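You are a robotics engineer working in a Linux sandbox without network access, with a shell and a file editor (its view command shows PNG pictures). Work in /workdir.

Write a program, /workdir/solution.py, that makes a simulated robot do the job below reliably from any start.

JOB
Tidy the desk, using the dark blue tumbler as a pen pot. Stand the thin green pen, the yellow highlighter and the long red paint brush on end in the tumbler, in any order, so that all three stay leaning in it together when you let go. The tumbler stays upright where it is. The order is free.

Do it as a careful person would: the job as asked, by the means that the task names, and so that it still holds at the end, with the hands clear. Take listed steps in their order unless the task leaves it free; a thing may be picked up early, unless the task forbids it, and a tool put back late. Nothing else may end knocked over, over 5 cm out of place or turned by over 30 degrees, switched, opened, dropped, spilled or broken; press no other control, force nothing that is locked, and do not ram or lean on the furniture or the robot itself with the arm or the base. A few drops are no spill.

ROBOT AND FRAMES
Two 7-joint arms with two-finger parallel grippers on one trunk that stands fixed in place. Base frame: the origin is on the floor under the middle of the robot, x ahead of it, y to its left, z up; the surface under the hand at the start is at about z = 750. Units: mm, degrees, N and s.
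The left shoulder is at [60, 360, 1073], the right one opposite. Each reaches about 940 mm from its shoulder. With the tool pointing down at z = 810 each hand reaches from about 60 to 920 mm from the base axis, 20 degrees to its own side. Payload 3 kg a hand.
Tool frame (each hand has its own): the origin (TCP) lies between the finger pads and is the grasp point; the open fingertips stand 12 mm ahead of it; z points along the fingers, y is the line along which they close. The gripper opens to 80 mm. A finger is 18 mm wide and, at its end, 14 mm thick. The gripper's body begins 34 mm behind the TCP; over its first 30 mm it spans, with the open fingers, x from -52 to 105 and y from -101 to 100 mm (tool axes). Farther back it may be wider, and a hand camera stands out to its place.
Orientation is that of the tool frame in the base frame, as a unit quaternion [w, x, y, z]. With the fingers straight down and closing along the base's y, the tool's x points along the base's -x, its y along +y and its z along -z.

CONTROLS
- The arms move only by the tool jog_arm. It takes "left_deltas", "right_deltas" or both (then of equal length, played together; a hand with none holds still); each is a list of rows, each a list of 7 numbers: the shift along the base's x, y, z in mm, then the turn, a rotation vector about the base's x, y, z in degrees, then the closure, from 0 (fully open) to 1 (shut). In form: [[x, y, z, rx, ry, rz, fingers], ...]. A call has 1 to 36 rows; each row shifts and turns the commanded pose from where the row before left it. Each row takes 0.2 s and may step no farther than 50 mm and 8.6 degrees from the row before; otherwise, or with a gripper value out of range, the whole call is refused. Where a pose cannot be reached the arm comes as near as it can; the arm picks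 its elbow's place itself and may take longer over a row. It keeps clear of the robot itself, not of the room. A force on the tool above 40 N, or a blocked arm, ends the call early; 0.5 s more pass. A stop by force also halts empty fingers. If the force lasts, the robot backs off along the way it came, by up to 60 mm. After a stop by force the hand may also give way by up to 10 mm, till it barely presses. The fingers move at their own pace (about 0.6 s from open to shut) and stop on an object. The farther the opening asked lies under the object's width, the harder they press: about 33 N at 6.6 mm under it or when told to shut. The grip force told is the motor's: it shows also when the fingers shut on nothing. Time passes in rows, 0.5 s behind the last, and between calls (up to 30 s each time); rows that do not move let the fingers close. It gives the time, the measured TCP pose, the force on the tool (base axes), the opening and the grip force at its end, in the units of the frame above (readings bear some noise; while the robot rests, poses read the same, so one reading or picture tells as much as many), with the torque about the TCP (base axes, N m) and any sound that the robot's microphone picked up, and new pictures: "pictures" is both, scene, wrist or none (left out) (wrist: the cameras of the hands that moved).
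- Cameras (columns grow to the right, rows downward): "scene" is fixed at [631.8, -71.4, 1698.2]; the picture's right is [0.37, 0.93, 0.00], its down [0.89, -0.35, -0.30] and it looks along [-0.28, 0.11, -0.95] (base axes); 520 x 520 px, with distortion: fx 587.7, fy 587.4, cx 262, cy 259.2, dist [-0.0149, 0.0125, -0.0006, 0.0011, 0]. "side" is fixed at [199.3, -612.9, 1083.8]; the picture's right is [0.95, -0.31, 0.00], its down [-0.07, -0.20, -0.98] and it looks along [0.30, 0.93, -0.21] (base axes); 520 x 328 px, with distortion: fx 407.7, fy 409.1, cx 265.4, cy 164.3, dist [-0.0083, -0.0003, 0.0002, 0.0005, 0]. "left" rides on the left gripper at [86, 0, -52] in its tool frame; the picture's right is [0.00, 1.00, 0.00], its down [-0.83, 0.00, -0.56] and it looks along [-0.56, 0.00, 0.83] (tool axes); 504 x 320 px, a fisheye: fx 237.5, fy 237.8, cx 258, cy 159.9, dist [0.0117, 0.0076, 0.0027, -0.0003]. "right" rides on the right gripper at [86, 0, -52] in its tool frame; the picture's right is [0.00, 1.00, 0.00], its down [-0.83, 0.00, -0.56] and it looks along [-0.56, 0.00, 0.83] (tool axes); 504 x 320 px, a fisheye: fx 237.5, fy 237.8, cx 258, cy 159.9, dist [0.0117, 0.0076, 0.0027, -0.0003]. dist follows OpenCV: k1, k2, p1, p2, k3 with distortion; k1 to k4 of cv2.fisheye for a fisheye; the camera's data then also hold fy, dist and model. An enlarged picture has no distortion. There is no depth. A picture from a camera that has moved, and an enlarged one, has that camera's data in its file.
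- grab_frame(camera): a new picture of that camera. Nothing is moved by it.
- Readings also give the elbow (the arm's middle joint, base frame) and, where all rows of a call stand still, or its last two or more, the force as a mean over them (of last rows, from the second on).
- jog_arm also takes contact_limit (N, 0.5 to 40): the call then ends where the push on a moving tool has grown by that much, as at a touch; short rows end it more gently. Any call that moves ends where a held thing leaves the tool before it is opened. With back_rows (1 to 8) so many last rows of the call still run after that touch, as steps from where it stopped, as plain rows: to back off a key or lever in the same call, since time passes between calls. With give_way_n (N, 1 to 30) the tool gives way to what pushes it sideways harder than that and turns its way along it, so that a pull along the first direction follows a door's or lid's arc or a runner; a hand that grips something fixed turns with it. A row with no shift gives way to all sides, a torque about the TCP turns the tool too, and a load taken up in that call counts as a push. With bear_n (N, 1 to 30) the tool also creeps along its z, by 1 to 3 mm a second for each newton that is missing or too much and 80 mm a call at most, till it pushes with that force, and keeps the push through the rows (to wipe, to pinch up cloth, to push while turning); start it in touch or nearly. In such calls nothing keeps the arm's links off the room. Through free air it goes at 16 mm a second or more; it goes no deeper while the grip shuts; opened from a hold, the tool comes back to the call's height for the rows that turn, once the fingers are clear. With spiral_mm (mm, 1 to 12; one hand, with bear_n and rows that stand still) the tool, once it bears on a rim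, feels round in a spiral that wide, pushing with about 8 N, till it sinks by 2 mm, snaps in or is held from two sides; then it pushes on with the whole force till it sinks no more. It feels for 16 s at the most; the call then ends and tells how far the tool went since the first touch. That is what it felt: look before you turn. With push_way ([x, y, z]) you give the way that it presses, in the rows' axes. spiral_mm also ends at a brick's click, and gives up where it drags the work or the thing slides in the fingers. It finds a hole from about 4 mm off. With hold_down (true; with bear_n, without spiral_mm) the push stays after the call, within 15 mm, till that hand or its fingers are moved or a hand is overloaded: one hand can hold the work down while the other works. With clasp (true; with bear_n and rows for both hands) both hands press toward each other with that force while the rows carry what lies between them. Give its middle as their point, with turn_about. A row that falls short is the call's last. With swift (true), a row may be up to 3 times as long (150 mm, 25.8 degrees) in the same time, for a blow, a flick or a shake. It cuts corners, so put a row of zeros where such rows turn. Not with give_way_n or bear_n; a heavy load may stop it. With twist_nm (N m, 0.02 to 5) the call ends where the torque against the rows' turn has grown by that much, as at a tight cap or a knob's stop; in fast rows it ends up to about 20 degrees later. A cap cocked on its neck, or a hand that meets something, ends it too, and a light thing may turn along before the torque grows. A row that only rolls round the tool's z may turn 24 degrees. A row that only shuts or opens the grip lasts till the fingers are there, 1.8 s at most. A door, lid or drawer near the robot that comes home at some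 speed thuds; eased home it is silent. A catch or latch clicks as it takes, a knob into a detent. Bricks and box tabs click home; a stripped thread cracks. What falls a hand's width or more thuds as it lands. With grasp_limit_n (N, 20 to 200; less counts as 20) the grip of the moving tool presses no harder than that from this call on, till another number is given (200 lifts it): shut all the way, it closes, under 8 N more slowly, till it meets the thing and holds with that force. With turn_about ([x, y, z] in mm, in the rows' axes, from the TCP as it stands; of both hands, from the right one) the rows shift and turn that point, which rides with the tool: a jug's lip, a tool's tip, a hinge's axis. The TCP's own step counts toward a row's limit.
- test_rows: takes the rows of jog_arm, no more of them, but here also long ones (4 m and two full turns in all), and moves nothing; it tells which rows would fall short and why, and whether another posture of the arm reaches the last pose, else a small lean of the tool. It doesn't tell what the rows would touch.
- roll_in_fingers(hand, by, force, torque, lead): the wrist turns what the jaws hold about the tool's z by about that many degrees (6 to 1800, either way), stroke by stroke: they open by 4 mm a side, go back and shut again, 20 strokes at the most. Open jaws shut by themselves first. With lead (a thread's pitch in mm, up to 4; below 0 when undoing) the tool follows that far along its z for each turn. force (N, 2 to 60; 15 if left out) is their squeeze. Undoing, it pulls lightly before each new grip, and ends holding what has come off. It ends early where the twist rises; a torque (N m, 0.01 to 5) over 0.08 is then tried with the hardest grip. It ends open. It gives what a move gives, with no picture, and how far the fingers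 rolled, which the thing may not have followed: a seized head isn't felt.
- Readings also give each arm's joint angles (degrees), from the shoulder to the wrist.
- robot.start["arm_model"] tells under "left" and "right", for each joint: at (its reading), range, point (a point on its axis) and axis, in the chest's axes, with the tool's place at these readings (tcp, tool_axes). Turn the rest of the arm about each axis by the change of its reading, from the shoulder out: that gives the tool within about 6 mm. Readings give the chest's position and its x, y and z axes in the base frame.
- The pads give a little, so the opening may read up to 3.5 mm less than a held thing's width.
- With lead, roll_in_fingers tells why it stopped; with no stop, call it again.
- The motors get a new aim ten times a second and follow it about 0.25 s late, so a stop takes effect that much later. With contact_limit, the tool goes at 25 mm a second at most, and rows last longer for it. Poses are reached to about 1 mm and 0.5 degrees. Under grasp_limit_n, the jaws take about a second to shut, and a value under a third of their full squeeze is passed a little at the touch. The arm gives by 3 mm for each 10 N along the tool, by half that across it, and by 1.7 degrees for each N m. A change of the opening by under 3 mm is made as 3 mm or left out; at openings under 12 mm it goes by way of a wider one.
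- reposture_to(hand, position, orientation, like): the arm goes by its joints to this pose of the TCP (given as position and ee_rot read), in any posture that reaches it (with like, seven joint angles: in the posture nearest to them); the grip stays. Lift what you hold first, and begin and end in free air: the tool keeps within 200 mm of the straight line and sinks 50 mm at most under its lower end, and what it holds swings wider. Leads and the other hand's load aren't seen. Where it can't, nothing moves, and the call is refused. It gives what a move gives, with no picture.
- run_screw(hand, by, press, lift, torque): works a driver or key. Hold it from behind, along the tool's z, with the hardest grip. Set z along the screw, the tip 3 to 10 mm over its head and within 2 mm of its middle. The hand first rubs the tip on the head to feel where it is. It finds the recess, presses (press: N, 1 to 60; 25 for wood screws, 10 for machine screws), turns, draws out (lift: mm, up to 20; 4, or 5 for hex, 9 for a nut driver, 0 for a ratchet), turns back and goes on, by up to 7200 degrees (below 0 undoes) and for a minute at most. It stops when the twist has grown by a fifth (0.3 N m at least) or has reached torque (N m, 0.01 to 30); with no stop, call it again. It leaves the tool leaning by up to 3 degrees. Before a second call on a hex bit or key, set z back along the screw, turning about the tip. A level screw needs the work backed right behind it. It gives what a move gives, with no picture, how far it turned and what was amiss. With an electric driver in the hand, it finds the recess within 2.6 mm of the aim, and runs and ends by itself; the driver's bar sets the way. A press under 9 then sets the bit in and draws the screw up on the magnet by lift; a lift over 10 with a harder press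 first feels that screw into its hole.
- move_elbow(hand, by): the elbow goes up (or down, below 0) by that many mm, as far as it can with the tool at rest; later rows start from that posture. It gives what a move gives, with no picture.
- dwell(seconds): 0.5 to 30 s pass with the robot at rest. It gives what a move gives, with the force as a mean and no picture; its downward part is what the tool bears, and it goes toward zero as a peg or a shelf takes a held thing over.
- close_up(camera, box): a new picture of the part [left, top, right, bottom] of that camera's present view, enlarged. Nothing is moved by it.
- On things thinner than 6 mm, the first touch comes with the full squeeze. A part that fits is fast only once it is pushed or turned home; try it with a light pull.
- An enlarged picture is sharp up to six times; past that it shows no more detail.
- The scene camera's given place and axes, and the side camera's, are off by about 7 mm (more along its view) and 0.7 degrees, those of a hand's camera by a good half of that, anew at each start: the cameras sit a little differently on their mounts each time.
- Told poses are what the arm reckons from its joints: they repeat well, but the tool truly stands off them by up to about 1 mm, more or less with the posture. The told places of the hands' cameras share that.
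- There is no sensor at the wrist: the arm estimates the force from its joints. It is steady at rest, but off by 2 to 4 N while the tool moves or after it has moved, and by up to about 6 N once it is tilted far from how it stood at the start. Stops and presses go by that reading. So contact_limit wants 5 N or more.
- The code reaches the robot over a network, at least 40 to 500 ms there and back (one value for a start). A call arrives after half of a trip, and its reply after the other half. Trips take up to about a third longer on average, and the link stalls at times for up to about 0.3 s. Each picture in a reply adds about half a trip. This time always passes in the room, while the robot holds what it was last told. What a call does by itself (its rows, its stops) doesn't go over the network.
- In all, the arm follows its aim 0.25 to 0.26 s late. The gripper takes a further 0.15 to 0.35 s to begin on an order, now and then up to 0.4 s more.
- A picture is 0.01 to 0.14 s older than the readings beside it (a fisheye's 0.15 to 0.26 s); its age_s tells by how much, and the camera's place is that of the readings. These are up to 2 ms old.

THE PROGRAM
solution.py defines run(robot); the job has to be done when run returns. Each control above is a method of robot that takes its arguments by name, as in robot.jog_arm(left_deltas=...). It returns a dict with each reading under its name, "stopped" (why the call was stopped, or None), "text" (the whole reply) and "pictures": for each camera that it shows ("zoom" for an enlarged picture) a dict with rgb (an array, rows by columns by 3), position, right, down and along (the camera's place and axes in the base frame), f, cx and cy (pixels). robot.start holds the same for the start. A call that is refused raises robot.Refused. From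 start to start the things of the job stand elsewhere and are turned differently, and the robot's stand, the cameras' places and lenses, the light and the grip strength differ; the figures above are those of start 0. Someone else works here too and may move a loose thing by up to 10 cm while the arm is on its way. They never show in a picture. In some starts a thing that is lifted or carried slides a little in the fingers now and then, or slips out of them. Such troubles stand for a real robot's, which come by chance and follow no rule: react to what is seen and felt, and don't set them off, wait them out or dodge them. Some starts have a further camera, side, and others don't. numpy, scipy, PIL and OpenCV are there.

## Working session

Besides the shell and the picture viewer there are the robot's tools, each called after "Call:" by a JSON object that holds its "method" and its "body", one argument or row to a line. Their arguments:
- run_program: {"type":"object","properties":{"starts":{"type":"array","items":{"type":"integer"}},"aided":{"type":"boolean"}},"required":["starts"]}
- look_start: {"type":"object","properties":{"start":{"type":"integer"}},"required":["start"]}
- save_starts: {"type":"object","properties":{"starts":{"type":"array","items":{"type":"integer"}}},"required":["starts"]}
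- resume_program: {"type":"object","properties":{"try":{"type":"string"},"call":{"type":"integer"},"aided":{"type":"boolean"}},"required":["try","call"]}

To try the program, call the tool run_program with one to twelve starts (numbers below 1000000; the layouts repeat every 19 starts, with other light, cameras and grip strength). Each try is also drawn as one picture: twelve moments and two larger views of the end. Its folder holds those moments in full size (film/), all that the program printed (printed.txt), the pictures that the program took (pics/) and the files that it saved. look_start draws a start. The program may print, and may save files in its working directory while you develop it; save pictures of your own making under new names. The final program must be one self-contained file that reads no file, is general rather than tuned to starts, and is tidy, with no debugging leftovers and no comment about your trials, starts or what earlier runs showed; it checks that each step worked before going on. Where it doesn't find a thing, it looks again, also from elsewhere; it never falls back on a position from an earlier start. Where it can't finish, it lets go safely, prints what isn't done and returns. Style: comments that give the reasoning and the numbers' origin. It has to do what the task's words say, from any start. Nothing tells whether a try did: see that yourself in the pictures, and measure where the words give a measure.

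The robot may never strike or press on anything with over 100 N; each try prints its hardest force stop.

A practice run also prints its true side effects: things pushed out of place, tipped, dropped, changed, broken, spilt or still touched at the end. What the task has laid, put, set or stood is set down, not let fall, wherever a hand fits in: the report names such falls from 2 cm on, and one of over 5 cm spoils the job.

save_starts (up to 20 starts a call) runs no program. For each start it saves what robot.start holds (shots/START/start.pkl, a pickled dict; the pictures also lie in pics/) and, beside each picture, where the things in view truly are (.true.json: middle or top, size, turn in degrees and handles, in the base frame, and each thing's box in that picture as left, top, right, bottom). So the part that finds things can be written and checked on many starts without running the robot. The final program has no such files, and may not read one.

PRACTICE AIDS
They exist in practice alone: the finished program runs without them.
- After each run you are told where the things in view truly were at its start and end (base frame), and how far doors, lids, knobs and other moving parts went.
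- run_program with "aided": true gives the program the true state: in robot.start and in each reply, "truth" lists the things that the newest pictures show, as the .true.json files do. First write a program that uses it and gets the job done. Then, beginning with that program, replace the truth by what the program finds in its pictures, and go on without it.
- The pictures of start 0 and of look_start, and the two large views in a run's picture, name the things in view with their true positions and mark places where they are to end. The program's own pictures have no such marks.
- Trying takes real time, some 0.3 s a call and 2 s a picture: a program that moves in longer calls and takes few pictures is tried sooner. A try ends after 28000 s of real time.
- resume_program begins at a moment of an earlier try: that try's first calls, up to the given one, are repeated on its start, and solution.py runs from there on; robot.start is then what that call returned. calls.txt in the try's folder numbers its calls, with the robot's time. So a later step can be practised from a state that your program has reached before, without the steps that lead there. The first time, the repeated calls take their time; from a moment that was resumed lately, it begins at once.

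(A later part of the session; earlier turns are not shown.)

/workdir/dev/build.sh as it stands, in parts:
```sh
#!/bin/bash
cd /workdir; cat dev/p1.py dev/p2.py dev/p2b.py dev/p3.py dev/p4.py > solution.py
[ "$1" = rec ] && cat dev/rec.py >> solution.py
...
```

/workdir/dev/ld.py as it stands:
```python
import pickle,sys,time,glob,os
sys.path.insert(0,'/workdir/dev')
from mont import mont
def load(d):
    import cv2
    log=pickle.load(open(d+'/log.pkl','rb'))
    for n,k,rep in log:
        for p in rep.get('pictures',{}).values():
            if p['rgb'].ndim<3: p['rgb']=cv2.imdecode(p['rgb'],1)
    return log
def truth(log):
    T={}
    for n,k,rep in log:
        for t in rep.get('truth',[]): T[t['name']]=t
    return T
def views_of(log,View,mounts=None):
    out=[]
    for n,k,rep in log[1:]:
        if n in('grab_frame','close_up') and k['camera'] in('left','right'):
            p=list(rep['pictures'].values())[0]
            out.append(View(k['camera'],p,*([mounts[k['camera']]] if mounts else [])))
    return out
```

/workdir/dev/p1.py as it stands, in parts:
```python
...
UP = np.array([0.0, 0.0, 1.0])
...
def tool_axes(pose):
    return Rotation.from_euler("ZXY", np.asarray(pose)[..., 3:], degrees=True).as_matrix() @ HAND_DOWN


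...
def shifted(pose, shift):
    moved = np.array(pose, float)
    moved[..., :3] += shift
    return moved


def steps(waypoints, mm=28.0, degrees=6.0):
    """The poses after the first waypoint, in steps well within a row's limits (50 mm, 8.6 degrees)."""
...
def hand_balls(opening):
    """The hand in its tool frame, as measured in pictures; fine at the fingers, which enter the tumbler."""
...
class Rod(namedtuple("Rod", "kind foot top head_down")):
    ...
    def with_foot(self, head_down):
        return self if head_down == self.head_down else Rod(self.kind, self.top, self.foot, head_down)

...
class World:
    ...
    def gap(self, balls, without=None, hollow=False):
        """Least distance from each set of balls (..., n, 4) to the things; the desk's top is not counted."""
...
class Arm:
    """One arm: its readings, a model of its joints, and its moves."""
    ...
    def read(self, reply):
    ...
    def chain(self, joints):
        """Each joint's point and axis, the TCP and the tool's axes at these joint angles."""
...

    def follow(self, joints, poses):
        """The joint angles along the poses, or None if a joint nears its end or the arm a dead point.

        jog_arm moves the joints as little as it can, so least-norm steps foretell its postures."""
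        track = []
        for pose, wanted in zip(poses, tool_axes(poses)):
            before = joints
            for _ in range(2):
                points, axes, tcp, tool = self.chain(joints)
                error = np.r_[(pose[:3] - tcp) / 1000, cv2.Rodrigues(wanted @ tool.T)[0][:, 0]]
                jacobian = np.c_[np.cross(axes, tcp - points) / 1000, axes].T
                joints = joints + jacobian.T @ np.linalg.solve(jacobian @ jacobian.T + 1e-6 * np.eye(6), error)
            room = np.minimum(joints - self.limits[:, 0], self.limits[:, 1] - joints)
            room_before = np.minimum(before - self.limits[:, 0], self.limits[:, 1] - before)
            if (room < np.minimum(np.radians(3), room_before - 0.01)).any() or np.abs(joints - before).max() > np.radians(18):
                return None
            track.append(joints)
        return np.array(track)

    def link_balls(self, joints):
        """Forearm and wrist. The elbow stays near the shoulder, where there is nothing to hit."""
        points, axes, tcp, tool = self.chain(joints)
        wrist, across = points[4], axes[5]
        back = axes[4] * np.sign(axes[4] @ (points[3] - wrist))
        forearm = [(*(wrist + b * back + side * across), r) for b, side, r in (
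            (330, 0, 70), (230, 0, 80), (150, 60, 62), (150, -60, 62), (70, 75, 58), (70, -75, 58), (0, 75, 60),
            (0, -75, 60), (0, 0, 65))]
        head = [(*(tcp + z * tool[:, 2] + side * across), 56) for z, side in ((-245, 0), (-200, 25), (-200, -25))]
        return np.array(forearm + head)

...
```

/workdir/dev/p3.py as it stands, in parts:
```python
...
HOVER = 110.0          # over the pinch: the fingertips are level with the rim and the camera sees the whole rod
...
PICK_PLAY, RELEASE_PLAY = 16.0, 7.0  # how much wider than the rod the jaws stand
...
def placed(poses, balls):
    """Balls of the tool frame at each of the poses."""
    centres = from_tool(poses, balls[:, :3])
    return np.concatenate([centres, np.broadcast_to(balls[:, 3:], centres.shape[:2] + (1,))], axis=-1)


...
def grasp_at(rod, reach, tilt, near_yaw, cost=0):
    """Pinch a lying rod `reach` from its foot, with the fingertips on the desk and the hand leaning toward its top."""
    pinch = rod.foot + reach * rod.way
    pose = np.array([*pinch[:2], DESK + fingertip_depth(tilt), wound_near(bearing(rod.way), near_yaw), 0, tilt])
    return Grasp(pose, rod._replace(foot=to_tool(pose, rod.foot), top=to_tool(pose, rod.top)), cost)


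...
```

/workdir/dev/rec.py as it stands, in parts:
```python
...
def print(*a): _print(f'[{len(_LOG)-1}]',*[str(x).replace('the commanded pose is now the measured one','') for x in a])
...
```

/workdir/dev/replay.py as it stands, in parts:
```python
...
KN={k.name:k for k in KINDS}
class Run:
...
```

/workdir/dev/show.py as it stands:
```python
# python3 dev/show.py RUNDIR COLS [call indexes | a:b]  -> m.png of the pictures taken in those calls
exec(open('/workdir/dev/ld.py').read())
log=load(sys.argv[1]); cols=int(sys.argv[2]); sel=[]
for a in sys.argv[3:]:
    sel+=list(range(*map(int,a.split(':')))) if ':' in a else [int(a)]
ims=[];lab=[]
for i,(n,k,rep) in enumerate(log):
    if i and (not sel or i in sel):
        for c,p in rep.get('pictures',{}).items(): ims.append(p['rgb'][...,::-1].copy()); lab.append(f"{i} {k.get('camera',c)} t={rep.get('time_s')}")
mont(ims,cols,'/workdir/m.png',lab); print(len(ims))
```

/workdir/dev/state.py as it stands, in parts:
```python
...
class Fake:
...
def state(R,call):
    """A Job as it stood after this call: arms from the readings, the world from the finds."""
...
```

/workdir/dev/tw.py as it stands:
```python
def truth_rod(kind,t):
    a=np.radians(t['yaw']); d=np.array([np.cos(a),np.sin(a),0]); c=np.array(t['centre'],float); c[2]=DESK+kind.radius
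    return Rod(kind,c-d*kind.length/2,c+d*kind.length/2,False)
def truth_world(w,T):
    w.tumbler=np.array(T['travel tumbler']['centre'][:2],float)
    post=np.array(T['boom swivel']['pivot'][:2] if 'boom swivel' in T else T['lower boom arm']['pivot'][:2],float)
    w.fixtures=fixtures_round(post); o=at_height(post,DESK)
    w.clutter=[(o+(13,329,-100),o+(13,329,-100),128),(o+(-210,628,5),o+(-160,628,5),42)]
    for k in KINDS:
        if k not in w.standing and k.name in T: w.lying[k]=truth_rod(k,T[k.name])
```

```bash
cd /workdir; cat > dev/b14.py <<'E'
exec(open('/workdir/dev/state.py').read())
model,out=pickle.load(open('runs/009_start1/e5.pkl','rb'))
R=Run('runs/007_start1'); st=dict(R.log[0][2]); st['arm_model']=model; arm=Arm(Fake(st),'right')
def fol(q,p0,poses,sub=2,damp=1e-6,clamp=True):
    path=np.vstack([p0,poses]); P=np.vstack([np.linspace(a,b,sub+1)[1:] for a,b in zip(path,path[1:])])
    for pose,wanted in zip(P,tool_axes(P)):
        for _ in range(2):
            points, axes, tcp, tool = arm.chain(q)
            e = np.r_[(pose[:3] - tcp) / 1000, cv2.Rodrigues(wanted @ tool.T)[0][:, 0]]
            J = np.c_[np.cross(axes, tcp - points) / 1000, axes].T
            d = J.T @ np.linalg.solve(J @ J.T + damp * np.eye(6), e)
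            n=np.clip(q+d,*arm.limits.T); stuck=n!=q+d
            if stuck.any():
                fixed=(n-q)*stuck; K=J*~stuck
                n=q+fixed+K.T@np.linalg.solve(K@K.T+damp*np.eye(6),e-J@fixed)
            q=n
    return q
qq=None;last=None
for tag,q0,p0,P,q1,p1,stp in out:
    if tag!=last: qq=q0; last=tag
    one=fol(q0,p0,P); qq=fol(qq,p0,P)
    if tag in('-30 in','-30 out','0 in','45 in'): print(tag,P[-1].round(),'real',np.degrees(q1).round(),'1-call err %.0f'%np.degrees(np.abs(one-q1).max()),'chain err %.0f'%np.degrees(np.abs(qq-q1).max()),'miss %.1f'%np.abs(p1-P[-1]).max())
E
python3 dev/b14.py
```

```text
-30 in [ 417. -238. 1074.   51.    0.   -8.] real [ 31. -36. -14. 153.  -4.  54. -28.] 1-call err 0 chain err 0 miss 1.0
-30 in [ 420. -197. 1062.   36.    0.   -7.] real [ 30. -30.  -6. 152.  -2.  51. -10.] 1-call err 0 chain err 1 miss 0.9
-30 in [ 422. -155. 1050.   20.    0.   -5.] real [ 29. -24.   1. 148.  -0.  51.  10.] 1-call err 0 chain err 1 miss 0.8
-30 in [ 425. -114. 1037.    5.    0.   -4.] real [ 28. -18.   7. 144.   1.  51.  29.] 1-call err 0 chain err 1 miss 0.6
-30 in [ 427.  -72. 1025.  -11.    0.   -2.] real [ 27. -12.  12. 139.   1.  51.  49.] 1-call err 0 chain err 1 miss 0.4
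-30 in [ 429.  -30. 1013.  -26.    0.   -0.] real [ 27.  -5.  15. 134.   1.  51.  67.] 1-call err 0 chain err 1 miss 0.4
-30 in [ 451.  -14. 1010.  -30.    0.  -12.] real [ 27.  -2.  17. 131. -15.  49.  84.] 1-call err 0 chain err 1 miss 0.8
-30 in [ 479.   -6. 1010.  -30.    0.  -28.] real [ 28.   2.  19. 128. -38.  49. 102.] 1-call err 0 chain err 2 miss 0.6
-30 in [500.   0. 984. -30.   0. -40.] real [ 30.   9.  18. 125. -57.  53. 116.] 1-call err 0 chain err 1 miss 0.2
-30 in [500.   0. 880. -30.   0. -40.] real [ 83.  25. -38. 126. -47.  34. 119.] 1-call err 0 chain err 0 miss 0.7
-30 out [500.   0. 984. -30.  -0. -40.] real [ 85.  10. -38. 126. -47.  47. 111.] 1-call err 1 chain err 1 miss 0.4
-30 out [ 479.   -6. 1010.  -30.    0.  -28.] real [ 83.   3. -37. 128. -36.  48. 100.] 1-call err 1 chain err 2 miss 0.9
-30 out [ 451.  -14. 1010.  -30.    0.  -12.] real [ 81.  -2. -37. 131. -17.  49.  85.] 1-call err 1 chain err 3 miss 0.7
-30 out [ 429.  -30. 1013.  -26.    0.   -0.] real [ 80.  -6. -38. 134.  -6.  51.  72.] 1-call err 1 chain err 3 miss 0.7
-30 out [ 427.  -72. 1025.  -11.    0.   -2.] real [ 81. -15. -41. 138. -14.  53.  59.] 1-call err 2 chain err 1 miss 0.8
-30 out [ 425. -114. 1037.    5.    0.   -4.] real [ 79. -24. -43. 143. -23.  54.  48.] 1-call err 1 chain err 1 miss 1.3
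-30 out [ 422. -155. 1049.   20.    0.   -5.] real [ 76. -33. -44. 147. -29.  56.  32.] 1-call err 1 chain err 1 miss 0.4
-30 out [ 420. -197. 1061.   35.    0.   -7.] real [ 73. -43. -46. 150. -35.  60.  16.] 1-call err 0 chain err 1 miss 0.6
-30 out [ 417. -238. 1073.   51.    0.   -8.] real [ 72. -53. -49. 151. -38.  66.  -2.] 1-call err 0 chain err 0 miss 0.2
-30 out [ 415. -280. 1085.   66.    0.  -10.] real [ 70. -62. -51. 150. -40.  72. -20.] 1-call err 0 chain err 0 miss 0.4
0 in [ 418. -219. 1067.   51.   -0.   -8.] real [ 74. -50. -49. 150. -37.  64.   0.] 1-call err 0 chain err 0 miss 0.7
0 in [ 422. -158. 1049.   35.   -0.   -5.] real [ 80. -36. -48. 147. -32.  57.  19.] 1-call err 0 chain err 0 miss 0.6
0 in [ 426.  -97. 1032.   19.   -0.   -3.] real [ 86. -23. -48. 141. -22.  54.  34.] 1-call err 1 chain err 0 miss 0.7
0 in [ 429.  -35. 1014.    4.   -0.   -1.] real [ 90.  -9. -48. 134.  -9.  51.  44.] 1-call err 1 chain err 2 miss 0.4
0 in [ 451.  -14. 1010.    0.    0.  -12.] real [ 89.  -5. -46. 135. -18.  42.  56.] 1-call err 1 chain err 3 miss 0.5
0 in [ 479.   -6. 1010.    0.    0.  -28.] real [ 85.  -2. -43. 136. -42.  31.  76.] 1-call err 1 chain err 3 miss 0.6
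0 in [500.   0. 984.   0.   0. -40.] real [ 82.   5. -42. 135. -67.  24. 100.] 1-call err 1 chain err 4 miss 0.7
0 in [500.   0. 880.   0.   0. -40.] real [ 91.  28. -54. 132. -74.   6. 118.] 1-call err 2 chain err 1 miss 0.4
45 in [ 421. -176. 1055.   58.    0.   -6.] real [ 90. -51. -58. 146. -44.  67.   3.] 1-call err 0 chain err 0 miss 0.6
45 in [ 427.  -72. 1025.   49.    0.   -2.] real [110. -32. -68. 137. -35.  59.  15.] 1-call err 0 chain err 0 miss 0.2
45 in [ 444.  -16. 1010.   45.    0.   -8.] real [122. -23. -78. 134. -32.  46.  19.] 1-call err 0 chain err 0 miss 0.9
45 in [ 472.   -8. 1010.   45.    0.  -24.] real [119. -20. -81. 140. -40.  24.  23.] 1-call err 1 chain err 1 miss 0.7
45 in [ 500.    0. 1010.   45.    0.  -40.] real [ 141.   -7. -109.  142.  -41.   -5.   26.] 1-call err 1 chain err 2 miss 0.3
45 in [500.   0. 906.  45.   0. -40.] real [ 151.  -35. -120.  129. -120.   13.   87.] 1-call err 177 chain err 11 miss 0.6
45 in [500.   0. 880.  45.   0. -40.] real [ 148.  -43. -118.  129. -124.   19.   86.] 1-call err 4 chain err 15 miss 1.0
```

```bash
cd /workdir; python3 - <<'E'
def between(a,b,new):
    global s
    i=s.index(a); j=s.index(b,i) if b else len(s)
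    s=s[:i]+new+s[j:]
s=open('dev/p1.py').read()
between('    def follow','    def link_balls','''    def follow(self, joints, poses):
        """The joint angles along the poses, or None if the arm would fall short or whip through a dead point.

        jog_arm moves the joints as little as it can and leaves it to the others when one is at its end, so
        least-norm steps foretell its postures to a few degrees."""
        def least_norm(jacobian, error):
            return jacobian.T @ np.linalg.solve(jacobian @ jacobian.T + 1e-6 * np.eye(6), error)

        track = []
        for pose, wanted in zip(poses, tool_axes(poses)):
            before = joints
            for _ in range(2):
                points, axes, tcp, tool = self.chain(joints)
                error = np.r_[(pose[:3] - tcp) / 1000, cv2.Rodrigues(wanted @ tool.T)[0][:, 0]]
                jacobian = np.c_[np.cross(axes, tcp - points) / 1000, axes].T
                step = least_norm(jacobian, error)
                allowed = np.clip(step, *(self.limits.T - joints))
                free = allowed == step
                if not free.all():
                    step = allowed * ~free + least_norm(jacobian * free, error - jacobian @ (allowed * ~free))
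                joints = joints + step
            near_end = np.minimum(joints - self.limits[:, 0], self.limits[:, 1] - joints) < np.radians(3)
            # The elbow's bend sets the reach, and no other joint can stand in for it.
            if near_end.sum() > 1 or near_end[3] or np.abs(joints - before).max() > np.radians(20):
                return None
            track.append(joints)
        return np.array(track)

''')
open('dev/p1.py','w').write(s)
E
python3 dev/b11.py
```

```text
yaw -240..240 step 15; o ok, k joints, w links-world, a other arm, h hand-world; capital O: within 50 deg of side-on
 0 [-62. 205.]    kkkkkkwwwwwOOOOOOOkoohwkkk   kkkkkooOOOOOOhwwwwwkkkkkkk    [161, 166]
 1 [-96. 379.]    wwwwwwwwwwwwOkkkOOkoooowwk   kkkkkaaOOOOOOOowwwwkkkkkkk    [158, 161]
 2 [-138.  161.]  wwwwwwwwwoooOkkkOkkkaaawkk   kookkkkkkkkkOoowwwwwwwwwwk    [154, 159]
 3 [-179.  233.]  wwwwwwwwooookkkOkkkooaaakk   kookkkkkkkkkkooowwwwwwwwwk    [152, 157]
 4 [-127.  267.]  wwwwwwwwwwooOkkkOkkkooowkk   kkokkkOkkOkOOoowwwwwwwkkkk    [155, 160]
 5 [-121.  389.]  wwwwwwwwwwwoOkkkOOOoooowwk   kkkkkaaOOOOOOOowwwwkkkkkkk    [157, 160]
 6 [-227.  296.]  oOwwwwwOooookkkOOOOOoooakk   koookkkkkkkkkooooOwwwwwOoo    [149, 154]
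 7 [-103.  400.]  wwwwwwwwwwwwOOkkOOOoooowwk   kkkkkkaaaOOOOOOwwwkkkkkkkk    [158, 161]
 8 [-44. 213.]    kkkkkkkwwwwwOOOOOookakkkkk   kkwwkooOOOOOOwwwwwwkkkkkkk    [161, 167]
 9 [-117.  337.]  wwwwwwwwwwwoOkkkkkkkooowwk   kkkkkooOOOOOOOowwwwkkkkkkk    [160, 163]
10 [-141.  239.]  wwwwwwwwwooOOkkkOkkkooowkk   kkokkookOOkOOoowwwwwwkkkkk    [157, 162]
11 [-139.  201.]  wwwwwwwwwoooOkkkkkkkaaawkk   kookkkkkkkkkOoowwwwwwwwwwk    [154, 159]
12 [-117.  118.]  kkkkkwwwwwoOOOOOOkakkakkkk   wwokkkkkkkkkOhhwwwwwwwwwwk    [154, 160]
13 [-234.  352.]  oOwwwwwwwoookkkkOOOOoooook   kkaakkkkkkkkkooooOwwwwwwwa    [149, 154]
14 [-108.  264.]  wwwwwwwwwwooOkkOOkkkkaawkk   kwokkkkkkOkkOoowwwwwwwwwwk    [156, 161]
15 [-111.  405.]  wwwwwwwwwwwwOkkkOOOkooowwk   kkkkkaaaOOOOOOowwwwkkkkkkk    [158, 160]
16 [-134.  186.]  wwwwwwwwwwooOOkOkkkkkaawkk   kwokkkkkkkkkOoowwwwwwwwwwk    [154, 159]
17 [-34. 174.]    kkkkkkwwwwwwOOkwOookawkkkk   kwwwkwkOOwOhhwwwwwwwkkkkkk    [159, 165]
18 [-152.  258.]  wwwwwwwwwoooOkkkOkkkooookk   kkokkkkkkOkOkooowwwwwwwwwk    [154, 158]
```

```bash
cd /workdir; cat > dev/b15.py <<'E'
exec(open('/workdir/dev/state.py').read())
R=Run(sys.argv[1]); job=state(R,int(sys.argv[2])); w=job.world; kind=KN[sys.argv[3]]; p=job.planners[1]
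print(w.lying[kind],w.tumbler,w.post,[np.round(c[0]) for c in w.clutter[::7]])
for hd in(True,False):
  for reach in(110,85,61):
    for tilt in(40,20,0):
        g=grasp_at(w.lying[kind].with_foot(hd),reach,tilt,72)
        B=placed(steps([shifted(g.pose, HOVER * UP), g.pose], mm=10), hand_balls(2 * kind.radius + PICK_PLAY))
        G=np.array([w.gap(B[:,i:i+1],kind).min() for i in range(B.shape[1])]); i=G.argmin()
        print(hd,reach,g.pose,'gap %.0f'%G[i],hand_balls(33)[i])
E
python3 dev/b15.py runs/008_start16 36 highlighter
```

```text
Rod(kind=Kind(name='highlighter', length=122, radius=8.5, bands=((7, 122, 'yellow', 1), (0, 7, 'white', 0.3)), holds=((True, 110, 0), (False, 110, 0))), foot=array([ 575. , -139.9,  758.5]), top=array([ 455.1, -117.1,  758.5]), head_down=False) [516.9 -31.8] [ 656.5 -210.5] [array([664.,  54., 757.]), array([726., 128., 757.])]
True 110 [ 563.2 -137.6  765.   -10.8    0.    40. ] gap -35 [   0.    0. -135.   50.]
True 110 [ 563.2 -137.6  764.4  -10.8    0.    20. ] gap -11 [   0.    0. -135.   50.]
True 110 [ 563.2 -137.6  762.   -10.8    0.     0. ] gap -3 [ -5.5 -34.5 -22.    5. ]
True 85 [ 538.6 -133.   765.   -10.8    0.    40. ] gap -22 [   0.    0. -135.   50.]
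True 85 [ 538.6 -133.   764.4  -10.8    0.    20. ] gap -5 [ 13.  93. -43.   9.]
True 85 [ 538.6 -133.   762.   -10.8    0.     0. ] gap -69 [ 13.   78.7 -43.    9. ]
True 61 [ 515.1 -128.5  765.   -10.8    0.    40. ] gap -68 [ 13.   78.7 -43.    9. ]
True 61 [ 515.1 -128.5  764.4  -10.8    0.    20. ] gap -65 [ 13.   64.4 -43.    9. ]
True 61 [ 515.1 -128.5  762.   -10.8    0.     0. ] gap -69 [-13.   78.7 -43.    9. ]
False 110 [ 466.9 -119.4  765.   169.2    0.    40. ] gap 2 [ 13. -93. -43.   9.]
False 110 [ 466.9 -119.4  764.4  169.2    0.    20. ] gap -65 [ 13. -93. -43.   9.]
False 110 [ 466.9 -119.4  762.   169.2    0.     0. ] gap -69 [ 13. -93. -43.   9.]
False 85 [ 491.5 -124.   765.   169.2    0.    40. ] gap -68 [ 13. -93. -43.   9.]
False 85 [ 491.5 -124.   764.4  169.2    0.    20. ] gap -74 [-13. -93. -43.   9.]
False 85 [ 491.5 -124.   762.   169.2    0.     0. ] gap -69 [-13. -93. -43.   9.]
False 61 [ 515.1 -128.5  765.   169.2    0.    40. ] gap -84 [-13. -93. -43.   9.]
False 61 [ 515.1 -128.5  764.4  169.2    0.    20. ] gap -74 [-13. -93. -43.   9.]
False 61 [ 515.1 -128.5  762.   169.2    0.     0. ] gap -69 [-13. -93. -43.   9.]
```

```bash
cd /workdir; python3 dev/b1.py runs/008_start4 255:280 | grep -v "^.* lying" | cut -c1-150; python3 dev/b1.py runs/008_start4 368:381 | cut -c1-150;  python3 dev/b1.py runs/008_start4 455:480 | grep -v "^.* lying"| cut -c1-150; python3 dev/b1.py runs/008_start2 205:225| cut -c1-150; python3 - <<'E'
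import pickle,numpy as np
log=pickle.load(open('/workdir/runs/008_start2/log.pkl','rb'))
for i in range(214,224):
    n,k,rep=log[i]
    if n=='jog_arm': s='left' if 'left_deltas' in k else 'right'; print(i,s,len(k[s+'_deltas']),rep[s+'_position'],rep[s+'_force'],rep['stopped'])
E
python3 dev/show.py runs/008_start4 4 264:277 376:380
```

```text
259 tumbler 1 0.60 [523.1  51.2] | err [0.1 0.2]
262 tumbler 1 0.60 [523.1  51.2] | err [0.1 0.2]
262 held pen 0.65 foot [74.1  0.  96.5] was [86.3 -0.  88.1] | err [2.2 2.2 2.5] prior err [-1.3 -3.   0.2]
265 tumbler 1 0.62 [523.2  51. ] | err [0.2 0. ]
265 held pen 0.62 foot [85.5  0.  96.9] was [74.1  0.  96.5] | err [ 1.  -0.5 -5.9] prior err [2.9 2.4 1.9]
268 tumbler 1 0.61 [522.9  51.5] | err [-0.1  0.5]
268 held pen 0.64 foot [74.1  0.  95.8] was [85.5  0.  96.9] | err [3.9 2.7 3. ] prior err [ 1.8 -0.6 -5.6]
271 tumbler 1 0.61 [523.   51.5] | err [0.  0.5]
271 held pen 0.64 foot [85.4  0.  97.1] was [74.1  0.  95.8] | err [ 1.3  0.  -5.2] prior err [3.5 3.3 3.2]
274 tumbler 1 0.60 [523.   51.5] | err [0.  0.5]
274 held pen 0.65 foot [76.9  0.  96.7] was [85.4  0.  97.1] | err [2.9 2.1 0. ] prior err [ 1.2 -0.6 -5.9]
277 tumbler 1 0.61 [523.   51.4] | err [0.  0.4]
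277 held pen 0.61 foot [81.7  0.  92.3] was [76.9  0.  96.7] | err [2.1 0.3 0.1] prior err [3.3 2.  0.1]
371 lying paint brush 0.77 1 [409.6 117.5 756. ] yaw 90 | err [0.6 0.5 0. ] 90.0
375 tumbler 1 0.25 [522.5  54.1] | err [-0.5  3.1]
379 tumbler 1 0.20 [523.5  50.5] | err [ 0.5 -0.5]
461 tumbler 1 0.60 [522.9  53.2] | err [-0.1  2.2]
464 tumbler 1 0.60 [523.1  52.9] | err [0.1 1.9]
464 held pen 0.60 foot [83.4  0.  90.8] was [87.   0.  87.3] | err [11.3 -1.5  2. ] prior err [ 9.1 -1.7  1.7]
467 tumbler 1 0.61 [523.   53.4] | err [0.  2.4]
467 held pen 0.61 foot [81.9  0.  95.2] was [83.4  0.  90.8] | err [ 3.3 -0.7 -0.5] prior err [ 1.4 -1.   1.7]
470 tumbler 1 0.61 [523.   53.4] | err [0.  2.4]
470 held pen 0.58 foot [91.2  0.  93.9] was [81.9  0.  95.2] | err [-0.  -3.6 -5.8] prior err [ 2.3 -0.5 -0.5]
473 tumbler 1 0.58 [523.1  51.9] | err [0.1 0.9]
473 held pen 0.64 foot [80.5  0.  94.6] was [91.2  0.  93.9] | err [7.9 0.1 2.4] prior err [ 5.  -0.3 -4.7]
476 tumbler 1 0.60 [523.1  53.1] | err [0.1 2.1]
476 held pen 0.65 foot [84.9  0.  93.2] was [80.5  0.  94.6] | err [ 3.6 -0.3 -0.2] prior err [ 5.  -0.3  1.8]
479 tumbler 1 0.61 [522.9  53.2] | err [-0.1  2.2]
479 held pen 0.62 foot [81.   0.  94.2] was [84.9  0.  93.2] | err [ 4.4 -0.5  1.8] prior err [ 2.7 -0.7 -0.1]
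208 lying paint brush 0.71 1 [461.5 179.3 756. ] yaw 0 | err [ 1.5 -0.7  0. ] 0.0
212 tumbler 1 0.83 [511.5  -7. ] | err [-0.5 -2. ]
215 tumbler 1 0.83 [511.5  -7. ] | err [-0.5 -2. ]
215 held paint brush 0.68 foot [109.5   0.   74.7] was [106.4   0.   73.3] | err [-0.7  0.  -2.3] prior err [-0.5  0.4  1.1]
218 tumbler 1 0.83 [511.5  -7.1] | err [-0.5 -2.1]
218 held paint brush 0.70 foot [110.3   0.   73.9] was [106.4   0.   73.3] | err [-0.5  0.  -2.8] prior err [-0.1  0.2  0.9]
216 left 10 [500.0, 28.8, 982.7] [0.8, -2.4, -0.2] None
219 left 4 [499.2, 22.3, 966.2] [0.3, -2.2, -0.3] None
220 left 16 [497.1, 16.6, 925.8] [-0.4, -2.6, -0.5] stopped in row 10 (left hand): the force on the tool changed by as much as was asked; the commanded pose now lies on the row's line, as far along as the tool got
221 left 1 [497.7, 16.6, 926.9] [0.0, -2.5, -1.1] None
222 left 5 [499.6, 29.2, 1030.9] [0.0, -1.8, -2.5] None
223 left 1 [499.5, 29.3, 1031.3] [-0.3, -1.9, -2.0] None
6
```

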